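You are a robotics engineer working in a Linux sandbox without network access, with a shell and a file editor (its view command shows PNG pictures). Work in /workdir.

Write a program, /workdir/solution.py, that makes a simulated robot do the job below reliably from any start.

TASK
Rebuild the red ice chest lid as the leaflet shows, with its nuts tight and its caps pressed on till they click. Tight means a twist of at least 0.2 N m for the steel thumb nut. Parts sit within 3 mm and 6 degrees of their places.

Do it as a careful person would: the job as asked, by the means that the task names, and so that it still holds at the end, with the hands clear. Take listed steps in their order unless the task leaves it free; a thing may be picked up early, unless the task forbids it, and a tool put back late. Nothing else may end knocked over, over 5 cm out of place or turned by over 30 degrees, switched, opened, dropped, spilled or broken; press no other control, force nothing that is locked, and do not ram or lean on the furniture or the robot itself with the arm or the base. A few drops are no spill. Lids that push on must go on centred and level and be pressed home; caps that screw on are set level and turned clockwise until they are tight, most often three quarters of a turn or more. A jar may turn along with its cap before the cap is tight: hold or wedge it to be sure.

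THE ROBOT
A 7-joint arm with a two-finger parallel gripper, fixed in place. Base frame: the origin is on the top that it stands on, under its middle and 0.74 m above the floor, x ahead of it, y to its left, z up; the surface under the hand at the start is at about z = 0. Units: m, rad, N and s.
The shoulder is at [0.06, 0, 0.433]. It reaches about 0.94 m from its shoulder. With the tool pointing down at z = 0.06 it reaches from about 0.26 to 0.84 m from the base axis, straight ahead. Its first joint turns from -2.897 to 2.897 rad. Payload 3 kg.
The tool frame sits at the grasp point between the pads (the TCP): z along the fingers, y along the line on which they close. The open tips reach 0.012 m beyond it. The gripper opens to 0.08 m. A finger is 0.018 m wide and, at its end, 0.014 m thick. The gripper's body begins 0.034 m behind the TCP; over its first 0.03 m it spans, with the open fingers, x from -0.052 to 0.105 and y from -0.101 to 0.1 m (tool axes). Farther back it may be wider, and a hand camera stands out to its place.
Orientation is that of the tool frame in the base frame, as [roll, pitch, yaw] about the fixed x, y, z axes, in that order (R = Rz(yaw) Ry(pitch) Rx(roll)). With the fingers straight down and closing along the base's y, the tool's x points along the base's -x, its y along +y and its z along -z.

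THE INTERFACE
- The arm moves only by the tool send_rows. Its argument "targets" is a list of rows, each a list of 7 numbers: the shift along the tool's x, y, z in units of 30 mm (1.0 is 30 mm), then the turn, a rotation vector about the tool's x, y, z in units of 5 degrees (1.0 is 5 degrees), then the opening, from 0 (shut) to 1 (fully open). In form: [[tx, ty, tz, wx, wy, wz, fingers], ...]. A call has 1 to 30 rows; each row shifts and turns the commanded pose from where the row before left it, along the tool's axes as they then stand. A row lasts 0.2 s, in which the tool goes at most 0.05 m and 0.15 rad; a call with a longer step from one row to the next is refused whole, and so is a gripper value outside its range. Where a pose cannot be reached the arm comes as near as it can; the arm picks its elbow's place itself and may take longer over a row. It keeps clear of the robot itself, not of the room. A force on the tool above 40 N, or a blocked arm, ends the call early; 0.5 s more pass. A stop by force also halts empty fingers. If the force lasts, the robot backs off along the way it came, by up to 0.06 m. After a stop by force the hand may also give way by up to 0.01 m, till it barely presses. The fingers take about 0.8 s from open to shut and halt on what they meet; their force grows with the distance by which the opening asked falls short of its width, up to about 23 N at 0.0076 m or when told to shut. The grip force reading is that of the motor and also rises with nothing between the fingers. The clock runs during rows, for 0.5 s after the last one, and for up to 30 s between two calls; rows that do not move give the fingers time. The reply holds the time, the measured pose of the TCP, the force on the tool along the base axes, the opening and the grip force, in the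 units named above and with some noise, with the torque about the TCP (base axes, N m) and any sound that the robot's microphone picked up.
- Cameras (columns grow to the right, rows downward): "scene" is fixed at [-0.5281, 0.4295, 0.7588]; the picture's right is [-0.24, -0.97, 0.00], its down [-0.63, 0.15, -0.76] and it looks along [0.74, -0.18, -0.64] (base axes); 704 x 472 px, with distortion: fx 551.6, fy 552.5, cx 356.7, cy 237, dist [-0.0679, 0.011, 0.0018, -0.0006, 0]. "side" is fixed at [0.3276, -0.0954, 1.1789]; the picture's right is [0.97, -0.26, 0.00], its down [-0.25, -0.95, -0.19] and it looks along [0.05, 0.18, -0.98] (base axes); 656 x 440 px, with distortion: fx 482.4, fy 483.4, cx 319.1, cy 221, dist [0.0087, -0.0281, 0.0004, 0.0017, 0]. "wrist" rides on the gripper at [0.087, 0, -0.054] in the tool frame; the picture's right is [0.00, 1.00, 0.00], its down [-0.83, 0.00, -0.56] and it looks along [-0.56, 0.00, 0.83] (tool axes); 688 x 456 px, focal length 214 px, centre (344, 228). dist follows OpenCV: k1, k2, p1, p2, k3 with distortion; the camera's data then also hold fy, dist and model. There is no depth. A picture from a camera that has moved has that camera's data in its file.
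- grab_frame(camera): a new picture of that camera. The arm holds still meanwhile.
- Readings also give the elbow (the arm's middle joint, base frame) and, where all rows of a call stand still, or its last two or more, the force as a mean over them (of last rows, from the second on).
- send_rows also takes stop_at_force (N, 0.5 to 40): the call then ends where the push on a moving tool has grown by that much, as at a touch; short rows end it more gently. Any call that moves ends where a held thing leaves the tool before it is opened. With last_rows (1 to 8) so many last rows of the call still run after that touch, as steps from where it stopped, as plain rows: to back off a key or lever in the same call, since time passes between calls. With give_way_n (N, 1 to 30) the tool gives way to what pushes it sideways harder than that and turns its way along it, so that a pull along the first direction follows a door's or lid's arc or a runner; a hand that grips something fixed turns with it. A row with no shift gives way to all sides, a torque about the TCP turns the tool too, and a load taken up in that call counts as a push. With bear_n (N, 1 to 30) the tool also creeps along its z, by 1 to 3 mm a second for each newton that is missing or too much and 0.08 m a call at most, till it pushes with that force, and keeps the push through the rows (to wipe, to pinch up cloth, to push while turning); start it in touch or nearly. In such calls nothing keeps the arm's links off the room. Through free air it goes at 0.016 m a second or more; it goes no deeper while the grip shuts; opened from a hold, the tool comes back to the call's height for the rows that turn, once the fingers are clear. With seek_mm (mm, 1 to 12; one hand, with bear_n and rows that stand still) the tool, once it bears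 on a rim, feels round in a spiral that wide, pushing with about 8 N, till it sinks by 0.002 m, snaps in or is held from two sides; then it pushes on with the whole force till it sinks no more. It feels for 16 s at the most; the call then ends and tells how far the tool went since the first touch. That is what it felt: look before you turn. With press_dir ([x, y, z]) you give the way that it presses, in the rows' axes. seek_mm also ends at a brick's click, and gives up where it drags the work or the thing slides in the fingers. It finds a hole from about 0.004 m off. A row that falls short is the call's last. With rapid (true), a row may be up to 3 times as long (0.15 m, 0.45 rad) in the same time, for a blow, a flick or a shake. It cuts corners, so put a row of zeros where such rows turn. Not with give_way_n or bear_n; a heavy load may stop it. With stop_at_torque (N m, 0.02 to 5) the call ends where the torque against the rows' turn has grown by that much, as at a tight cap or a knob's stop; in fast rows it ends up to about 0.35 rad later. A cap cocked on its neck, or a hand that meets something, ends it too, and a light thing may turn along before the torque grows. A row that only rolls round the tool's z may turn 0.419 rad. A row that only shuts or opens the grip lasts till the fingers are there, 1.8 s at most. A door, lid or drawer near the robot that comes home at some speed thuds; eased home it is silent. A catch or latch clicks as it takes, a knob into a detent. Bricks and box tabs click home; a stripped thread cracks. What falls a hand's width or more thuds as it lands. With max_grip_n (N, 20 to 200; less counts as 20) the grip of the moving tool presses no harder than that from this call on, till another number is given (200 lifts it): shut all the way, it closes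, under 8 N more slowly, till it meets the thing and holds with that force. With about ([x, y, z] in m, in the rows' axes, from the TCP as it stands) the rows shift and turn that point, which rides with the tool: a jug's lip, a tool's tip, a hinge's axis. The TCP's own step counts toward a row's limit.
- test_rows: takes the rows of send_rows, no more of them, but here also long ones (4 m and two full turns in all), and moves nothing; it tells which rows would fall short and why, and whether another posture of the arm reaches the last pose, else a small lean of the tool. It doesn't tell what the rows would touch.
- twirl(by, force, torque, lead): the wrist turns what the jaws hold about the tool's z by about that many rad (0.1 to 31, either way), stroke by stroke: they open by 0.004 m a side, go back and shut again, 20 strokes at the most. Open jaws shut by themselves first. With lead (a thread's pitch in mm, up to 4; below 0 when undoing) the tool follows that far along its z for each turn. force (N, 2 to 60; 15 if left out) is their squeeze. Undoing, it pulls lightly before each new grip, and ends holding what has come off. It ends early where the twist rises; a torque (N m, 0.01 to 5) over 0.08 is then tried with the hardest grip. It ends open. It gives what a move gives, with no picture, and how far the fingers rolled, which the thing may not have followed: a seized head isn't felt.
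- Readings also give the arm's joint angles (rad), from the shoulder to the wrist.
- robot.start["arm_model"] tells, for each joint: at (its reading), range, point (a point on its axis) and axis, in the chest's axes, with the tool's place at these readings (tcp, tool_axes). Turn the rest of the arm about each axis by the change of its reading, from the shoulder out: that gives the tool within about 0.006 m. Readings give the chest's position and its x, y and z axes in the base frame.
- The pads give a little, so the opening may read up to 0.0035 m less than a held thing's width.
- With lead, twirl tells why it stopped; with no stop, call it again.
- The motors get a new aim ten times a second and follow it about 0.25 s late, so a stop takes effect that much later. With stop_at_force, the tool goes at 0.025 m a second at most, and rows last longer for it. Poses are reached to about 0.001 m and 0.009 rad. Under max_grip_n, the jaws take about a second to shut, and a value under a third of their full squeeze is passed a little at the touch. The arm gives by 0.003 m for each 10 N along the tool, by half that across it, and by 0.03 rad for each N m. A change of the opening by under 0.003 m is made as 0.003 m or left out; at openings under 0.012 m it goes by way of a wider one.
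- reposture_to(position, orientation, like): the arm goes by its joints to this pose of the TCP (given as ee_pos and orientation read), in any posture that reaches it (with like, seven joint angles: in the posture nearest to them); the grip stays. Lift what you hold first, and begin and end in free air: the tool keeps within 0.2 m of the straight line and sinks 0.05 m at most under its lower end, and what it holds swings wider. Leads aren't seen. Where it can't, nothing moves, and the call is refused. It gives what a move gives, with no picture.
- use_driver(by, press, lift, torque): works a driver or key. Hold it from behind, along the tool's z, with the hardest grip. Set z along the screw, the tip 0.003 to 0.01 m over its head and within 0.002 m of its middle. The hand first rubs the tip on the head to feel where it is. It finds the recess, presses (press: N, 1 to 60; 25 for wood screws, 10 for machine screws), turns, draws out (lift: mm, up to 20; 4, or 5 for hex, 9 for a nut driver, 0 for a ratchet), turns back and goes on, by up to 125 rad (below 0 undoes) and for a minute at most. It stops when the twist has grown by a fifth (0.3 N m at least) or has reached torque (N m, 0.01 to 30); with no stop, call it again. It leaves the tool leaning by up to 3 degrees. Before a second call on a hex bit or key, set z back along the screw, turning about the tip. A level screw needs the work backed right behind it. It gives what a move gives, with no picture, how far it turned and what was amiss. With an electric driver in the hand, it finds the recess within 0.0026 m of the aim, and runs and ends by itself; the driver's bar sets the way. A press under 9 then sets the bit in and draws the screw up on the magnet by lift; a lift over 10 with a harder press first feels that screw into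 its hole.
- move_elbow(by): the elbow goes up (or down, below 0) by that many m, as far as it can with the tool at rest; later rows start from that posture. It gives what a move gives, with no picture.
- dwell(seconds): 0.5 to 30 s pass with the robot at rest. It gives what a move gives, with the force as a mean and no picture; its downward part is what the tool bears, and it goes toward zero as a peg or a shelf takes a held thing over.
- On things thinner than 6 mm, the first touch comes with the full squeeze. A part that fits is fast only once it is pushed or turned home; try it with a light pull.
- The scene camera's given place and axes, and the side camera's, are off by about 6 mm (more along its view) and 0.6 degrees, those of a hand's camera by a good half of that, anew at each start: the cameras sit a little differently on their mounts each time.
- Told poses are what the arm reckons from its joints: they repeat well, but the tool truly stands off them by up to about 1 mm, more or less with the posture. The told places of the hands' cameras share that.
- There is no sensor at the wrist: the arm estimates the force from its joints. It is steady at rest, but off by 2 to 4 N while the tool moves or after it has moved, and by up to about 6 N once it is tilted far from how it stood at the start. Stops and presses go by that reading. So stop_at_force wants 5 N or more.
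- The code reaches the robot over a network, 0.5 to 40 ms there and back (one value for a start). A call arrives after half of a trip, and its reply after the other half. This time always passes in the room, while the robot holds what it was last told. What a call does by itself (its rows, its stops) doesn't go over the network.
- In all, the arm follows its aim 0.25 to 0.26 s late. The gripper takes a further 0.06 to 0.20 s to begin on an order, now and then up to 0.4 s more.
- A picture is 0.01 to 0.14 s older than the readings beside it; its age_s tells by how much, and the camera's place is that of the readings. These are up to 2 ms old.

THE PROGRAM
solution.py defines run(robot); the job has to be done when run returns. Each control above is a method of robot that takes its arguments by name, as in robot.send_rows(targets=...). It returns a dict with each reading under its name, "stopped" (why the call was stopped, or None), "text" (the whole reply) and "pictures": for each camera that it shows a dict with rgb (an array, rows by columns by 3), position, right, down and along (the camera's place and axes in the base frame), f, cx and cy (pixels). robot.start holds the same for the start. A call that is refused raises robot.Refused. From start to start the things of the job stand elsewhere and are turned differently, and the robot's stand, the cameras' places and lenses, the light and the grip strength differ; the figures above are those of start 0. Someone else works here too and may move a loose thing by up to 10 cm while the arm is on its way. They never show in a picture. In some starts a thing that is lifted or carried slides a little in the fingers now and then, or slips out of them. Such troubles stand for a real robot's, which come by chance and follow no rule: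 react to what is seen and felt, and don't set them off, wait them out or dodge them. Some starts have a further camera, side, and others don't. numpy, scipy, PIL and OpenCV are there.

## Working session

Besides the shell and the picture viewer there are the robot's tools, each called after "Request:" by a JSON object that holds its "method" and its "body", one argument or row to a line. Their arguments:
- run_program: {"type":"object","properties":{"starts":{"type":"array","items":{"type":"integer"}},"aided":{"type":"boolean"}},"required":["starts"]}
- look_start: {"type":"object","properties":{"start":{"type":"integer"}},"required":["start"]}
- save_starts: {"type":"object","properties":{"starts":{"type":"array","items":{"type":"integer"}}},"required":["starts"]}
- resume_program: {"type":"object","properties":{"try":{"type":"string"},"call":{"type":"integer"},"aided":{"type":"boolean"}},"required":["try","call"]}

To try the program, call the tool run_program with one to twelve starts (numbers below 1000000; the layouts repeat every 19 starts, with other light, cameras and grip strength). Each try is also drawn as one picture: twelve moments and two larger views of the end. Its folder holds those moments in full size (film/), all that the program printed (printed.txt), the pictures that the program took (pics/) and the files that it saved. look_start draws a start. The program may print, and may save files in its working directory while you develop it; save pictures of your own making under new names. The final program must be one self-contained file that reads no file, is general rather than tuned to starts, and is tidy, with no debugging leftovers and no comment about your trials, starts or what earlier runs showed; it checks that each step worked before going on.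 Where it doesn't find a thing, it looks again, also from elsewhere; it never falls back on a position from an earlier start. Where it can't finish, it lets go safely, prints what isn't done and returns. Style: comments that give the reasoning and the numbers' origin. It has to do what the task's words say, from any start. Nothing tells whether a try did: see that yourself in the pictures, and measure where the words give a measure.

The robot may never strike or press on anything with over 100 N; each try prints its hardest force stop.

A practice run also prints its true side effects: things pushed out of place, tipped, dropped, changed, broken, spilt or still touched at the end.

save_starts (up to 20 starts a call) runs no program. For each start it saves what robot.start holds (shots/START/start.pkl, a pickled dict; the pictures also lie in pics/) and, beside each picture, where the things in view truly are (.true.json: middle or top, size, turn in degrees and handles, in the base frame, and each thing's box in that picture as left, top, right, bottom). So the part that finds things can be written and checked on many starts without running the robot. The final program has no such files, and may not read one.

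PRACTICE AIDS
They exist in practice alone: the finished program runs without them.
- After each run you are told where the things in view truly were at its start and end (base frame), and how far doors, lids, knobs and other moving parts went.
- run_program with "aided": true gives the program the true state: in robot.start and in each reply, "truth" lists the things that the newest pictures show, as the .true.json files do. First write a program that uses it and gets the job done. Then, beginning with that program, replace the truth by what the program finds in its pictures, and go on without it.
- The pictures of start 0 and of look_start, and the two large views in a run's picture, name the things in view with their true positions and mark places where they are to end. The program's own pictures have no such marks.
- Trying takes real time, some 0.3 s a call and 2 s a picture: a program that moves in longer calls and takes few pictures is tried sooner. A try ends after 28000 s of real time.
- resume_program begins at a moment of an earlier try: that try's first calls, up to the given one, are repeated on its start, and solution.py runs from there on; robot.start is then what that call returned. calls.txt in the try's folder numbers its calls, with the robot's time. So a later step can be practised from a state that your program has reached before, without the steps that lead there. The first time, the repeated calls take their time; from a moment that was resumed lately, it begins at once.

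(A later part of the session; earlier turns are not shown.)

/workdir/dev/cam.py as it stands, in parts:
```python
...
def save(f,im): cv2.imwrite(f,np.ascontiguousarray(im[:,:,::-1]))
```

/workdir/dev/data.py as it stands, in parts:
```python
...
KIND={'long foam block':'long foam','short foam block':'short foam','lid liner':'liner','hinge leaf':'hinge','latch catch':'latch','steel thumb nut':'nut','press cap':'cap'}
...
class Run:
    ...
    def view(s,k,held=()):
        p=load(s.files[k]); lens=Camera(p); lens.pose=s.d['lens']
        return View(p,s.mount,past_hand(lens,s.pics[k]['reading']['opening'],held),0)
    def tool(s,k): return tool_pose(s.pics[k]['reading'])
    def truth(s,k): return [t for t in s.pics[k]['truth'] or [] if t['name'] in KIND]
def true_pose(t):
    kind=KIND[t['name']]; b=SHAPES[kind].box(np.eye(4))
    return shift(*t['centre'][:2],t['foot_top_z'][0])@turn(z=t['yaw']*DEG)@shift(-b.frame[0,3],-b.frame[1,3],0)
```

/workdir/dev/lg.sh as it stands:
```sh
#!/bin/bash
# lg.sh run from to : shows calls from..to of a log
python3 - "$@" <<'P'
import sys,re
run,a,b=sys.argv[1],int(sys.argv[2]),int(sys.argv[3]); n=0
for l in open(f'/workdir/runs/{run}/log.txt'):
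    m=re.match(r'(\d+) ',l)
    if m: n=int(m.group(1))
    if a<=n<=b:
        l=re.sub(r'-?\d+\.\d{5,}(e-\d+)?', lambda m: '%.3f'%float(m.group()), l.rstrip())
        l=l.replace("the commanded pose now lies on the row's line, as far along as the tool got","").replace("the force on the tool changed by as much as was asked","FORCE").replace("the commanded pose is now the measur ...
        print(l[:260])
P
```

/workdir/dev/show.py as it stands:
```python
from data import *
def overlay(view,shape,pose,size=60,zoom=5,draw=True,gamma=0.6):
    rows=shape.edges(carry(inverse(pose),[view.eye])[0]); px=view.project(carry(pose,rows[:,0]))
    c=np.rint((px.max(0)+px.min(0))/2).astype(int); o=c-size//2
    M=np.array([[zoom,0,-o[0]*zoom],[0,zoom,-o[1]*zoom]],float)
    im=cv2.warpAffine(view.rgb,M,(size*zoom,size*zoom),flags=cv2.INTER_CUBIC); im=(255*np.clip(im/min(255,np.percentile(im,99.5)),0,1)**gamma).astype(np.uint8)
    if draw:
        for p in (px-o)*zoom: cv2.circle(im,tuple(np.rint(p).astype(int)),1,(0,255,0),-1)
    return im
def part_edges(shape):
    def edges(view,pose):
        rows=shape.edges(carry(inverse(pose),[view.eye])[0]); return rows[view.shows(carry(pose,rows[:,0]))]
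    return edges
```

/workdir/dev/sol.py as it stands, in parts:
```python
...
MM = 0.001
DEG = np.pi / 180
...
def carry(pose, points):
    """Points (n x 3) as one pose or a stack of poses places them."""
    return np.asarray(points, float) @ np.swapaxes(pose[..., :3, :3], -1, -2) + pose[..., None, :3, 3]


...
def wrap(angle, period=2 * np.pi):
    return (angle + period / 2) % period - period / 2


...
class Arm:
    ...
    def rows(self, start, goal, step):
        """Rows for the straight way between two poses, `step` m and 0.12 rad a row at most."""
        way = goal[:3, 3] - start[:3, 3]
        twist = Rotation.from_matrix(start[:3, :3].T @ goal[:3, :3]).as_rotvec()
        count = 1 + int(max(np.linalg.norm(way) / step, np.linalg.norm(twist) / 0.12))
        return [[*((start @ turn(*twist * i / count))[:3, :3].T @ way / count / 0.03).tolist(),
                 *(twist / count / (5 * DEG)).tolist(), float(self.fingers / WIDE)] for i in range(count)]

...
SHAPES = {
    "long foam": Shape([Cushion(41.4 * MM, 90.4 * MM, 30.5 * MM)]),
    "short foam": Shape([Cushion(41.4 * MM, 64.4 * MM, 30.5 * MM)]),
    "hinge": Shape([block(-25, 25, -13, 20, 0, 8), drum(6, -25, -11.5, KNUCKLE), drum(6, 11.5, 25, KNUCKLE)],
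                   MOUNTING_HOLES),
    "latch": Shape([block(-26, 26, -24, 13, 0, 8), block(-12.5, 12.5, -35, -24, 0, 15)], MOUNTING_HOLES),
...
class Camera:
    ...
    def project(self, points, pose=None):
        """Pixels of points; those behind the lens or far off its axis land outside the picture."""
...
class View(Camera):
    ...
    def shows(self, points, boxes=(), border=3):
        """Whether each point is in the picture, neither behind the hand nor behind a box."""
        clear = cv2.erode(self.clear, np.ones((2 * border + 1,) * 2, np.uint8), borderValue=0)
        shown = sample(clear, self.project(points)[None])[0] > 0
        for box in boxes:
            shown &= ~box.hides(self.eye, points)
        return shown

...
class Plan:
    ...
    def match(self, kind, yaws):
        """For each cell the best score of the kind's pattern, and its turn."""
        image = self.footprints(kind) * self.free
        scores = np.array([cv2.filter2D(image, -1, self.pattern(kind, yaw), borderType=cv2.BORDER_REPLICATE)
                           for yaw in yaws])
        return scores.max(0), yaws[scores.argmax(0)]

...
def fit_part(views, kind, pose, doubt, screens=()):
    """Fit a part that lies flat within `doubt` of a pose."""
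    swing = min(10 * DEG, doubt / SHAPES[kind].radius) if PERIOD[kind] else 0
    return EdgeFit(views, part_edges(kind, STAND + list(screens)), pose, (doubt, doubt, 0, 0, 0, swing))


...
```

View /tmp/a.png

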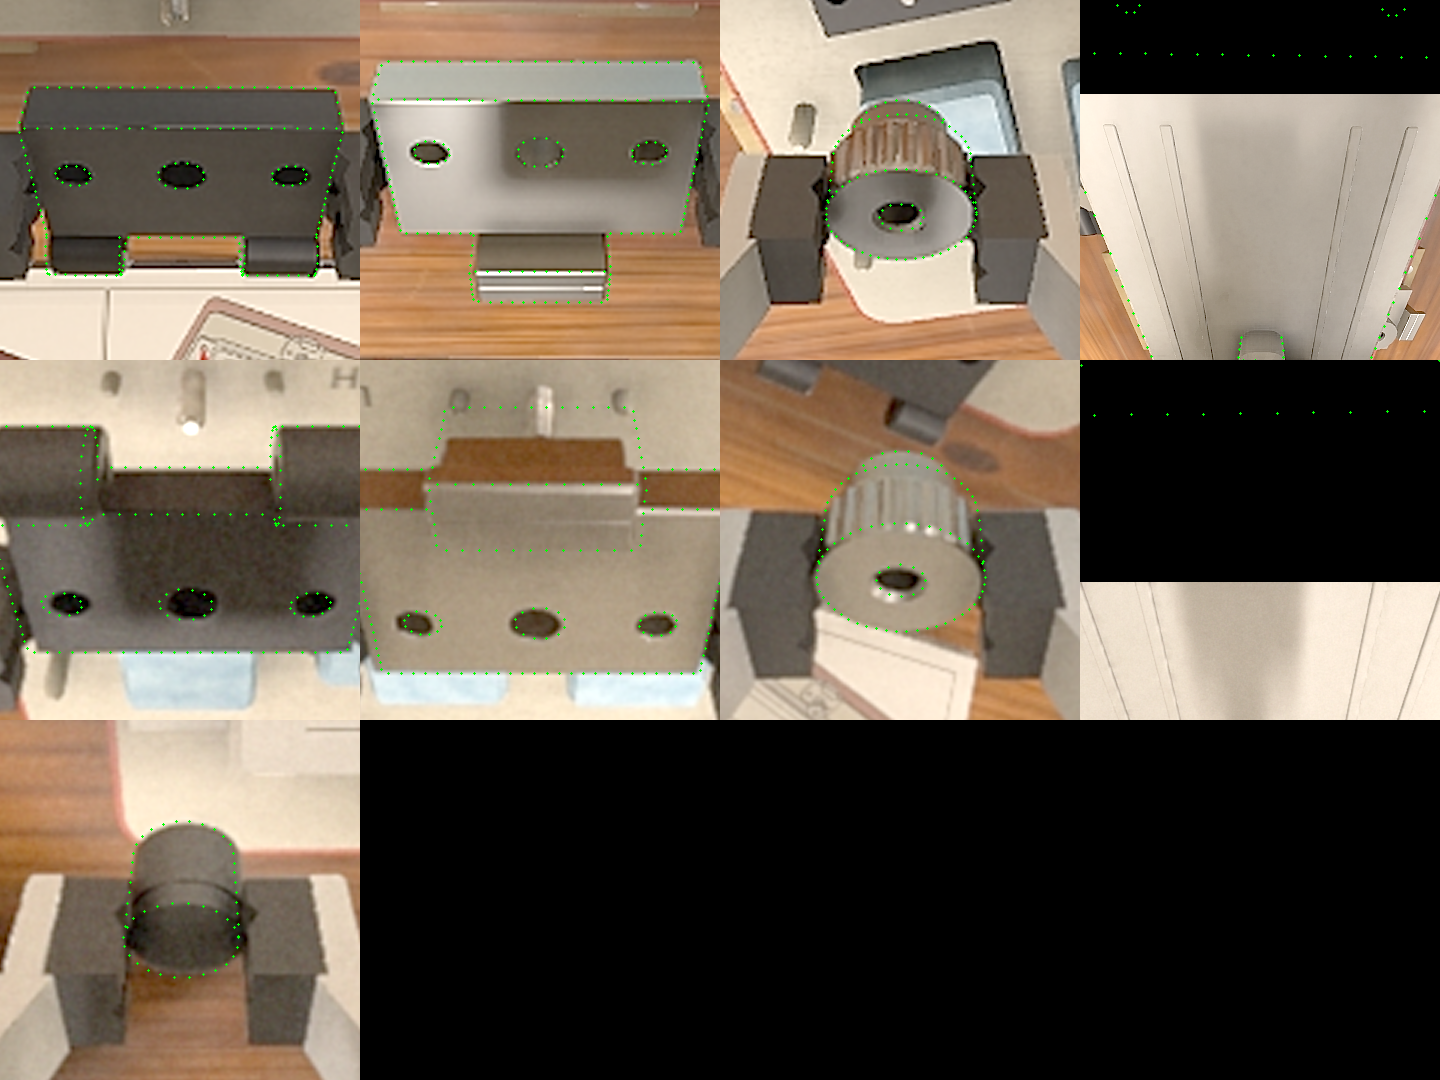

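```bash
cd /workdir/dev; cat > t_close.py <<'E'
from data import *
from show import overlay
want=sys.argv[1:]; rows=[]
for kind in want:
    C=[]
    for n in ('017_start38','017_start39','017_start42','017_start46'):
        r=Run(n)
        for k,p in enumerate(r.pics):
            eye=(r.tool(k)@r.d['lens'])[:3,3]
            for t in r.truth(k):
                if KIND[t['name']]!=kind or (p['held'] and p['held'][0]==kind) or t['foot_top_z'][0]>0.002: continue
                d=eye-t['centre']; 
                if np.linalg.norm(d)<0.17: C.append((np.linalg.norm(d),np.arctan2(d[2],np.hypot(d[0],d[1])),wrap(np.arctan2(d[1],d[0])-t['yaw']*DEG),r,k,t))
    ims=[]; used=[]
    for d,el,az,r,k,t in sorted(C,key=lambda c:c[0]):
        if any(abs(el-e)<0.15 and abs(wrap(az-a))<0.6 and rr is r for e,a,rr in used): continue
        v=r.view(k); P=true_pose(t)
        if not v.shows(carry(P,SHAPES[kind].corners)).all(): continue
        used.append((el,az,r)); f=fit_part([v],kind,P,2*MM); px=v.project(carry(P,SHAPES[kind].corners)); size=int(np.ptp(px,axis=0).max()*1.25)
        ims.append(cv2.resize(overlay(v,SHAPES[kind],f.pose,size=size,zoom=max(2,360//size)),(300,300)))
        if len(ims)==5: break
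    print(kind,t['size']); rows.append(np.hstack(ims+[ims[0]*0]*(5-len(ims))))
save('/tmp/a.png',np.vstack(rows))
E
python3 t_close.py latch cap nut hinge
```

```text
latch [0.052, 0.048, 0.015]
cap [0.018, 0.018, 0.017]
nut [0.025, 0.025, 0.018]
hinge [0.05, 0.044, 0.012]
```

View /tmp/a.png

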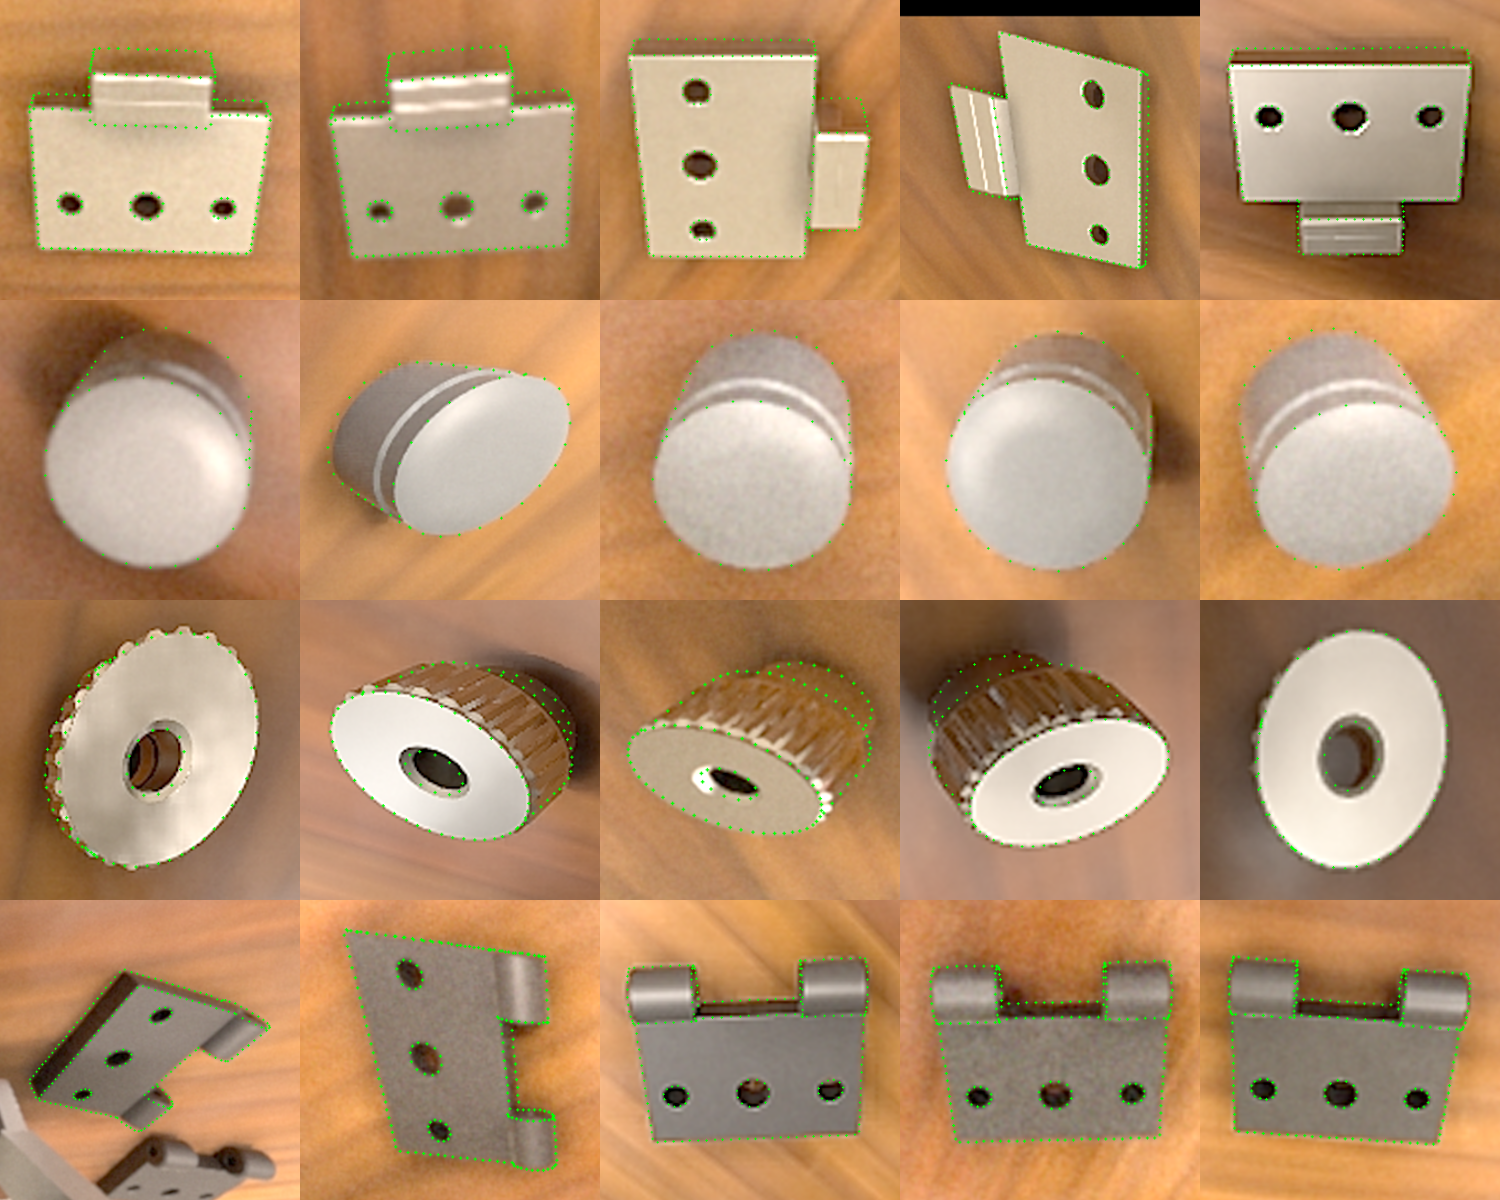

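```bash
cd /workdir; cat > dev/twist.py <<'E'
import sys,re
for run in sys.argv[1:]:
    L=[l for l in open(f'/workdir/runs/{run}/log.txt')]
    on=False; out=[]; prev=None
    for l in L:
        if l.startswith('# room'): on=True; out=[]
        if on and (l.startswith('# verify') or l.startswith('##')): print(run,' '.join(out)); on=False
        m=re.match(r'\d+ t\d+ (\w+) (.*?) -> \[.*?, .*?, (.*?)\] F .* T \[.*, (.*?)\] op (\S+) (\S+)',l)
        if on and m:
            name,args,z,tz,op,gf=m.groups(); tz=float(tz)
            if name=='twirl': out.append('TW+' if 'rose to' in l else 'TW-')
            elif prev and prev[1]<0.026 and float(op)>0.028 and prev[2]: out.append('%.2f%s'%(prev[0]-tz,'s' if prev[3] else ''))
            prev=(tz,float(op),name=='send_rows' and abs(eval(args.split(']')[0]+']')[5])>5,'stopped' in l)
E
python3 dev/twist.py 017_start{38,39,42,46}; dev/lg.sh 017_start46 466 499 | cut -c1-170
```

```text
017_start38 0.03 -0.02 0.01 -0.03 0.00 -0.11 -0.02 0.10s TW+
017_start38 -0.10 -0.16 -0.02 0.00 0.05 -0.11 -0.04 0.03s TW+
017_start38 
017_start39 -0.06 -0.02 -0.03 -0.09 0.10 -0.03 0.02 -0.02s TW+
017_start39 -0.03 0.02 -0.07 -0.01 0.00 0.02 0.01 0.03s TW- -0.22 -0.01 0.03 TW+
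017_start39 -0.02 0.00 -0.05 0.03 -0.01 -0.02 0.00 -0.05s TW+
017_start42 0.11 -0.06 -0.03 -0.14 -0.11 -0.08 0.02 -0.19s TW- 0.09s 0.14 0.13 -0.01s TW+
017_start42 0.02s 0.07 0.07 -0.10 0.18 -0.06 0.12 -0.10 0.08s TW+
017_start42 -0.01 -0.03 0.03 0.07 -0.14 -0.43 -0.01 0.08s TW+
017_start46 -0.02 -0.04 0.01 0.08 0.03s -0.01 0.03 0.01s TW- 0.05s 0.10s TW+
017_start46 -0.01 0.06 -0.05 -0.06 -0.01s 0.04 -0.02 0.13 0.07s TW- 0.10s TW+
017_start46 0.07 0.02 -0.03 0.03s -0.03 0.00 0.01 0.00s TW- 0.15 0.08 0.14 0.19 TW- 0.18s TW-
466 t728 rows [0.0,0.0,0.0,0.0,0.0,0.0,32.0,1] -> [0.348,-0.0889,0.0563] F [1.65,0.25,-0.82] T [-0.11,0.19,-0.01] op 0.0322 0.0
467 t731 rows [0.0,0.0,0.0,0.0,0.0,-290.0,32.0,14] -> [0.3482,-0.0886,0.0565] F [1.3,1.4,-1.9] T [-0.34,0.12,-0.09] op 0.0322 0.1
468 t732 rows [0.0,0.0,0.0,0.0,0.0,0.0,0.0,1] -> [0.3481,-0.0887,0.0567] F [1.57,1.03,-0.34] T [-0.34,0.13,-0.15] op 0.0242 22.6
469 t733 rows [0.0,0.0,0.0,0.0,0.0,290.0,0.0,13] 0.3 -> [0.3479,-0.0889,0.0563] F [0.3,-1.6,1.4] T [0.18,0.3,0.27] op 0.0242 22.6 <<stopped in row 4: the torque grew by t
470 t735 rows [0.0,0.0,0.0,0.0,0.0,0.0,32.0,1] -> [0.3479,-0.0888,0.0562] F [1.69,-1.71,-0.34] T [0.21,0.21,0.27] op 0.0322 0.0
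471 t736 rows [0.0,0.0,0.0,0.0,0.0,82.8,32.0,4] -> [0.3476,-0.0887,0.0563] F [0.9,-2.0,-1.6] T [0.05,0.12,-0.01] op 0.0322 0.0
472 t741 twirl 0.4 25 0.21 1.0 -> [0.3478,-0.089,0.0562] F [1.84,-1.1,1.44] T [-0.09,0.14,-0.09] op 0.0382 0.0 <<fingers rolled: 0.401 | strokes: 1>>
# turns 5.650
473 t742 rows [0.0,0.0,0.0,0.0,0.0,0.0,32.0,1] -> [0.3477,-0.089,0.0559] F [1.75,-1.16,1.42] T [-0.08,0.12,-0.07] op 0.0322 0.0
474 t744 rows [0.0,0.0,-0.4,0.0,0.0,-168.1,32.0,9] -> [0.3476,-0.0888,0.0566] F [0.6,0.5,-0.4] T [-0.11,0.12,0.0] op 0.0322 0.1
475 t745 rows [0.0,0.0,0.0,0.0,0.0,0.0,0.0,1] -> [0.3476,-0.0889,0.0567] F [0.83,-0.02,-0.24] T [-0.11,0.11,0.01] op 0.0239 22.1
476 t749 rows [0.0,0.0,0.0,0.0,0.0,290.0,0.0,13] 0.3 -> [0.3473,-0.0883,0.057] F [2.5,0.7,-1.6] T [-0.03,-0.05,0.05] op 0.0239 22.1
477 t750 rows [0.0,0.0,0.0,0.0,0.0,0.0,32.0,1] -> [0.3472,-0.0883,0.0569] F [0.71,-0.31,-1.61] T [0.03,0.06,-0.1] op 0.032 0.0
478 t754 rows [-0.0,-0.0,-0.0,0.0,0.0,-290.0,32.0,14] -> [0.3476,-0.0888,0.0564] F [2.5,-0.4,-1.4] T [-0.01,0.23,0.0] op 0.032 0.1
479 t754 rows [0.0,0.0,0.0,0.0,0.0,0.0,0.0,1] -> [0.3479,-0.0886,0.0575] F [3.2,-0.6,-0.88] T [-0.07,0.32,0.12] op 0.0244 21.9
480 t758 rows [0.0,0.0,0.0,0.0,0.0,290.0,0.0,13] 0.3 -> [0.3471,-0.0885,0.0576] F [0.5,-1.9,1.4] T [0.01,0.38,-0.07] op 0.0239 21.8
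481 t758 rows [0.0,0.0,0.0,0.0,0.0,0.0,32.0,1] -> [0.3471,-0.0887,0.0564] F [1.37,-1.61,-0.94] T [-0.03,0.24,-0.15] op 0.0317 0.1
482 t762 rows [0.0,0.0,-0.0,0.0,0.0,-290.0,32.0,14] -> [0.3474,-0.0888,0.0566] F [2.4,0.3,-1.6] T [-0.12,0.35,0.05] op 0.0317 0.0
483 t763 rows [0.0,0.0,0.0,0.0,0.0,0.0,0.0,1] -> [0.3476,-0.0886,0.0565] F [2.83,0.05,-1.38] T [-0.19,0.37,0.14] op 0.0244 22.1
484 t766 rows [0.0,0.0,0.0,0.0,0.0,290.0,0.0,13] 0.3 -> [0.3475,-0.0884,0.0572] F [2.2,-1.6,0.2] T [0.03,0.13,0.16] op 0.0239 22.0
485 t767 rows [0.0,0.0,0.0,0.0,0.0,0.0,32.0,1] -> [0.3475,-0.0884,0.0572] F [1.8,-1.76,0.26] T [0.1,0.23,0.02] op 0.0317 0.0
486 t771 rows [0.0,0.0,0.0,0.0,0.0,-290.0,32.0,14] -> [0.348,-0.0891,0.0566] F [2.5,-1.2,-0.8] T [0.01,0.35,0.08] op 0.0317 0.0
487 t772 rows [0.0,0.0,0.0,0.0,0.0,0.0,0.0,1] -> [0.348,-0.0888,0.0566] F [2.53,0.05,-0.65] T [0.0,0.38,0.13] op 0.0244 22.4
488 t776 rows [0.0,0.0,0.0,0.0,0.0,290.0,0.0,13] 0.3 -> [0.3473,-0.0883,0.0574] F [1.6,-0.9,-2.3] T [0.13,0.0,0.05] op 0.0237 22.4
489 t778 rows [0.0,0.0,0.0,0.0,0.0,0.0,32.0,1] -> [0.3473,-0.0883,0.0574] F [1.61,-0.96,-2.11] T [0.18,0.04,-0.14] op 0.0317 0.1
490 t780 rows [0.0,0.0,0.0,0.0,0.0,-145.0,32.0,7] -> [0.3476,-0.0892,0.0568] F [2.2,-0.6,0.7] T [0.09,0.23,-0.04] op 0.0317 0.0
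491 t793 twirl 0.4 25 0.21 1.0 -> [0.3472,-0.089,0.0562] F [1.59,-1.38,-0.13] T [0.18,0.24,0.06] op 0.0377 0.0 <<fingers rolled: 0.401 | strokes: 2>>
# turns 8.872
492 t794 rows [0.0,0.0,0.0,0.0,0.0,0.0,32.0,1] -> [0.3472,-0.089,0.0561] F [1.75,-1.62,-0.16] T [0.19,0.24,0.06] op 0.0317 0.0
493 t796 rows [0.0,0.0,-0.4,0.0,0.0,-166.3,32.0,9] -> [0.3483,-0.0893,0.0572] F [1.0,-1.4,-1.6] T [0.09,0.11,-0.24] op 0.0317 0.2
494 t797 rows [0.0,0.0,0.0,0.0,0.0,0.0,0.0,1] -> [0.3475,-0.0888,0.0573] F [2.14,-1.84,-0.67] T [0.15,0.2,-0.22] op 0.0242 22.3
495 t798 rows [0.0,0.0,0.0,0.0,0.0,290.0,0.0,13] 0.3 -> [0.3476,-0.0886,0.0561] F [0.6,-3.1,1.1] T [0.01,0.01,0.2] op 0.0237 21.8 <<stopped in row 4: the torque grew by t
496 t800 rows [0.0,0.0,0.0,0.0,0.0,0.0,32.0,1] -> [0.3477,-0.0886,0.0561] F [0.35,-2.94,-0.73] T [0.05,-0.03,0.02] op 0.0317 0.2
497 t801 rows [0.0,0.0,0.0,0.0,0.0,94.2,32.0,5] -> [0.3479,-0.0893,0.0559] F [2.2,-0.9,-0.9] T [0.17,0.32,-0.05] op 0.0317 0.0
498 t807 twirl 0.4 25 0.21 1.0 -> [0.3476,-0.0889,0.056] F [2.81,-1.09,-1.64] T [-0.1,0.18,-0.06] op 0.0377 0.0 <<fingers rolled: 0.401 | strokes: 1>>
# turns 9.014
##  a nut did not show its twist
499 t808 rows [0.1,0.1,-55.0,0.0,0.0,0.0,37.7,3] -> [0.3478,-0.0889,0.1114] F [2.2,-0.1,-2.2] T [0.1,0.27,-0.08] op 0.0377 0.2
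```

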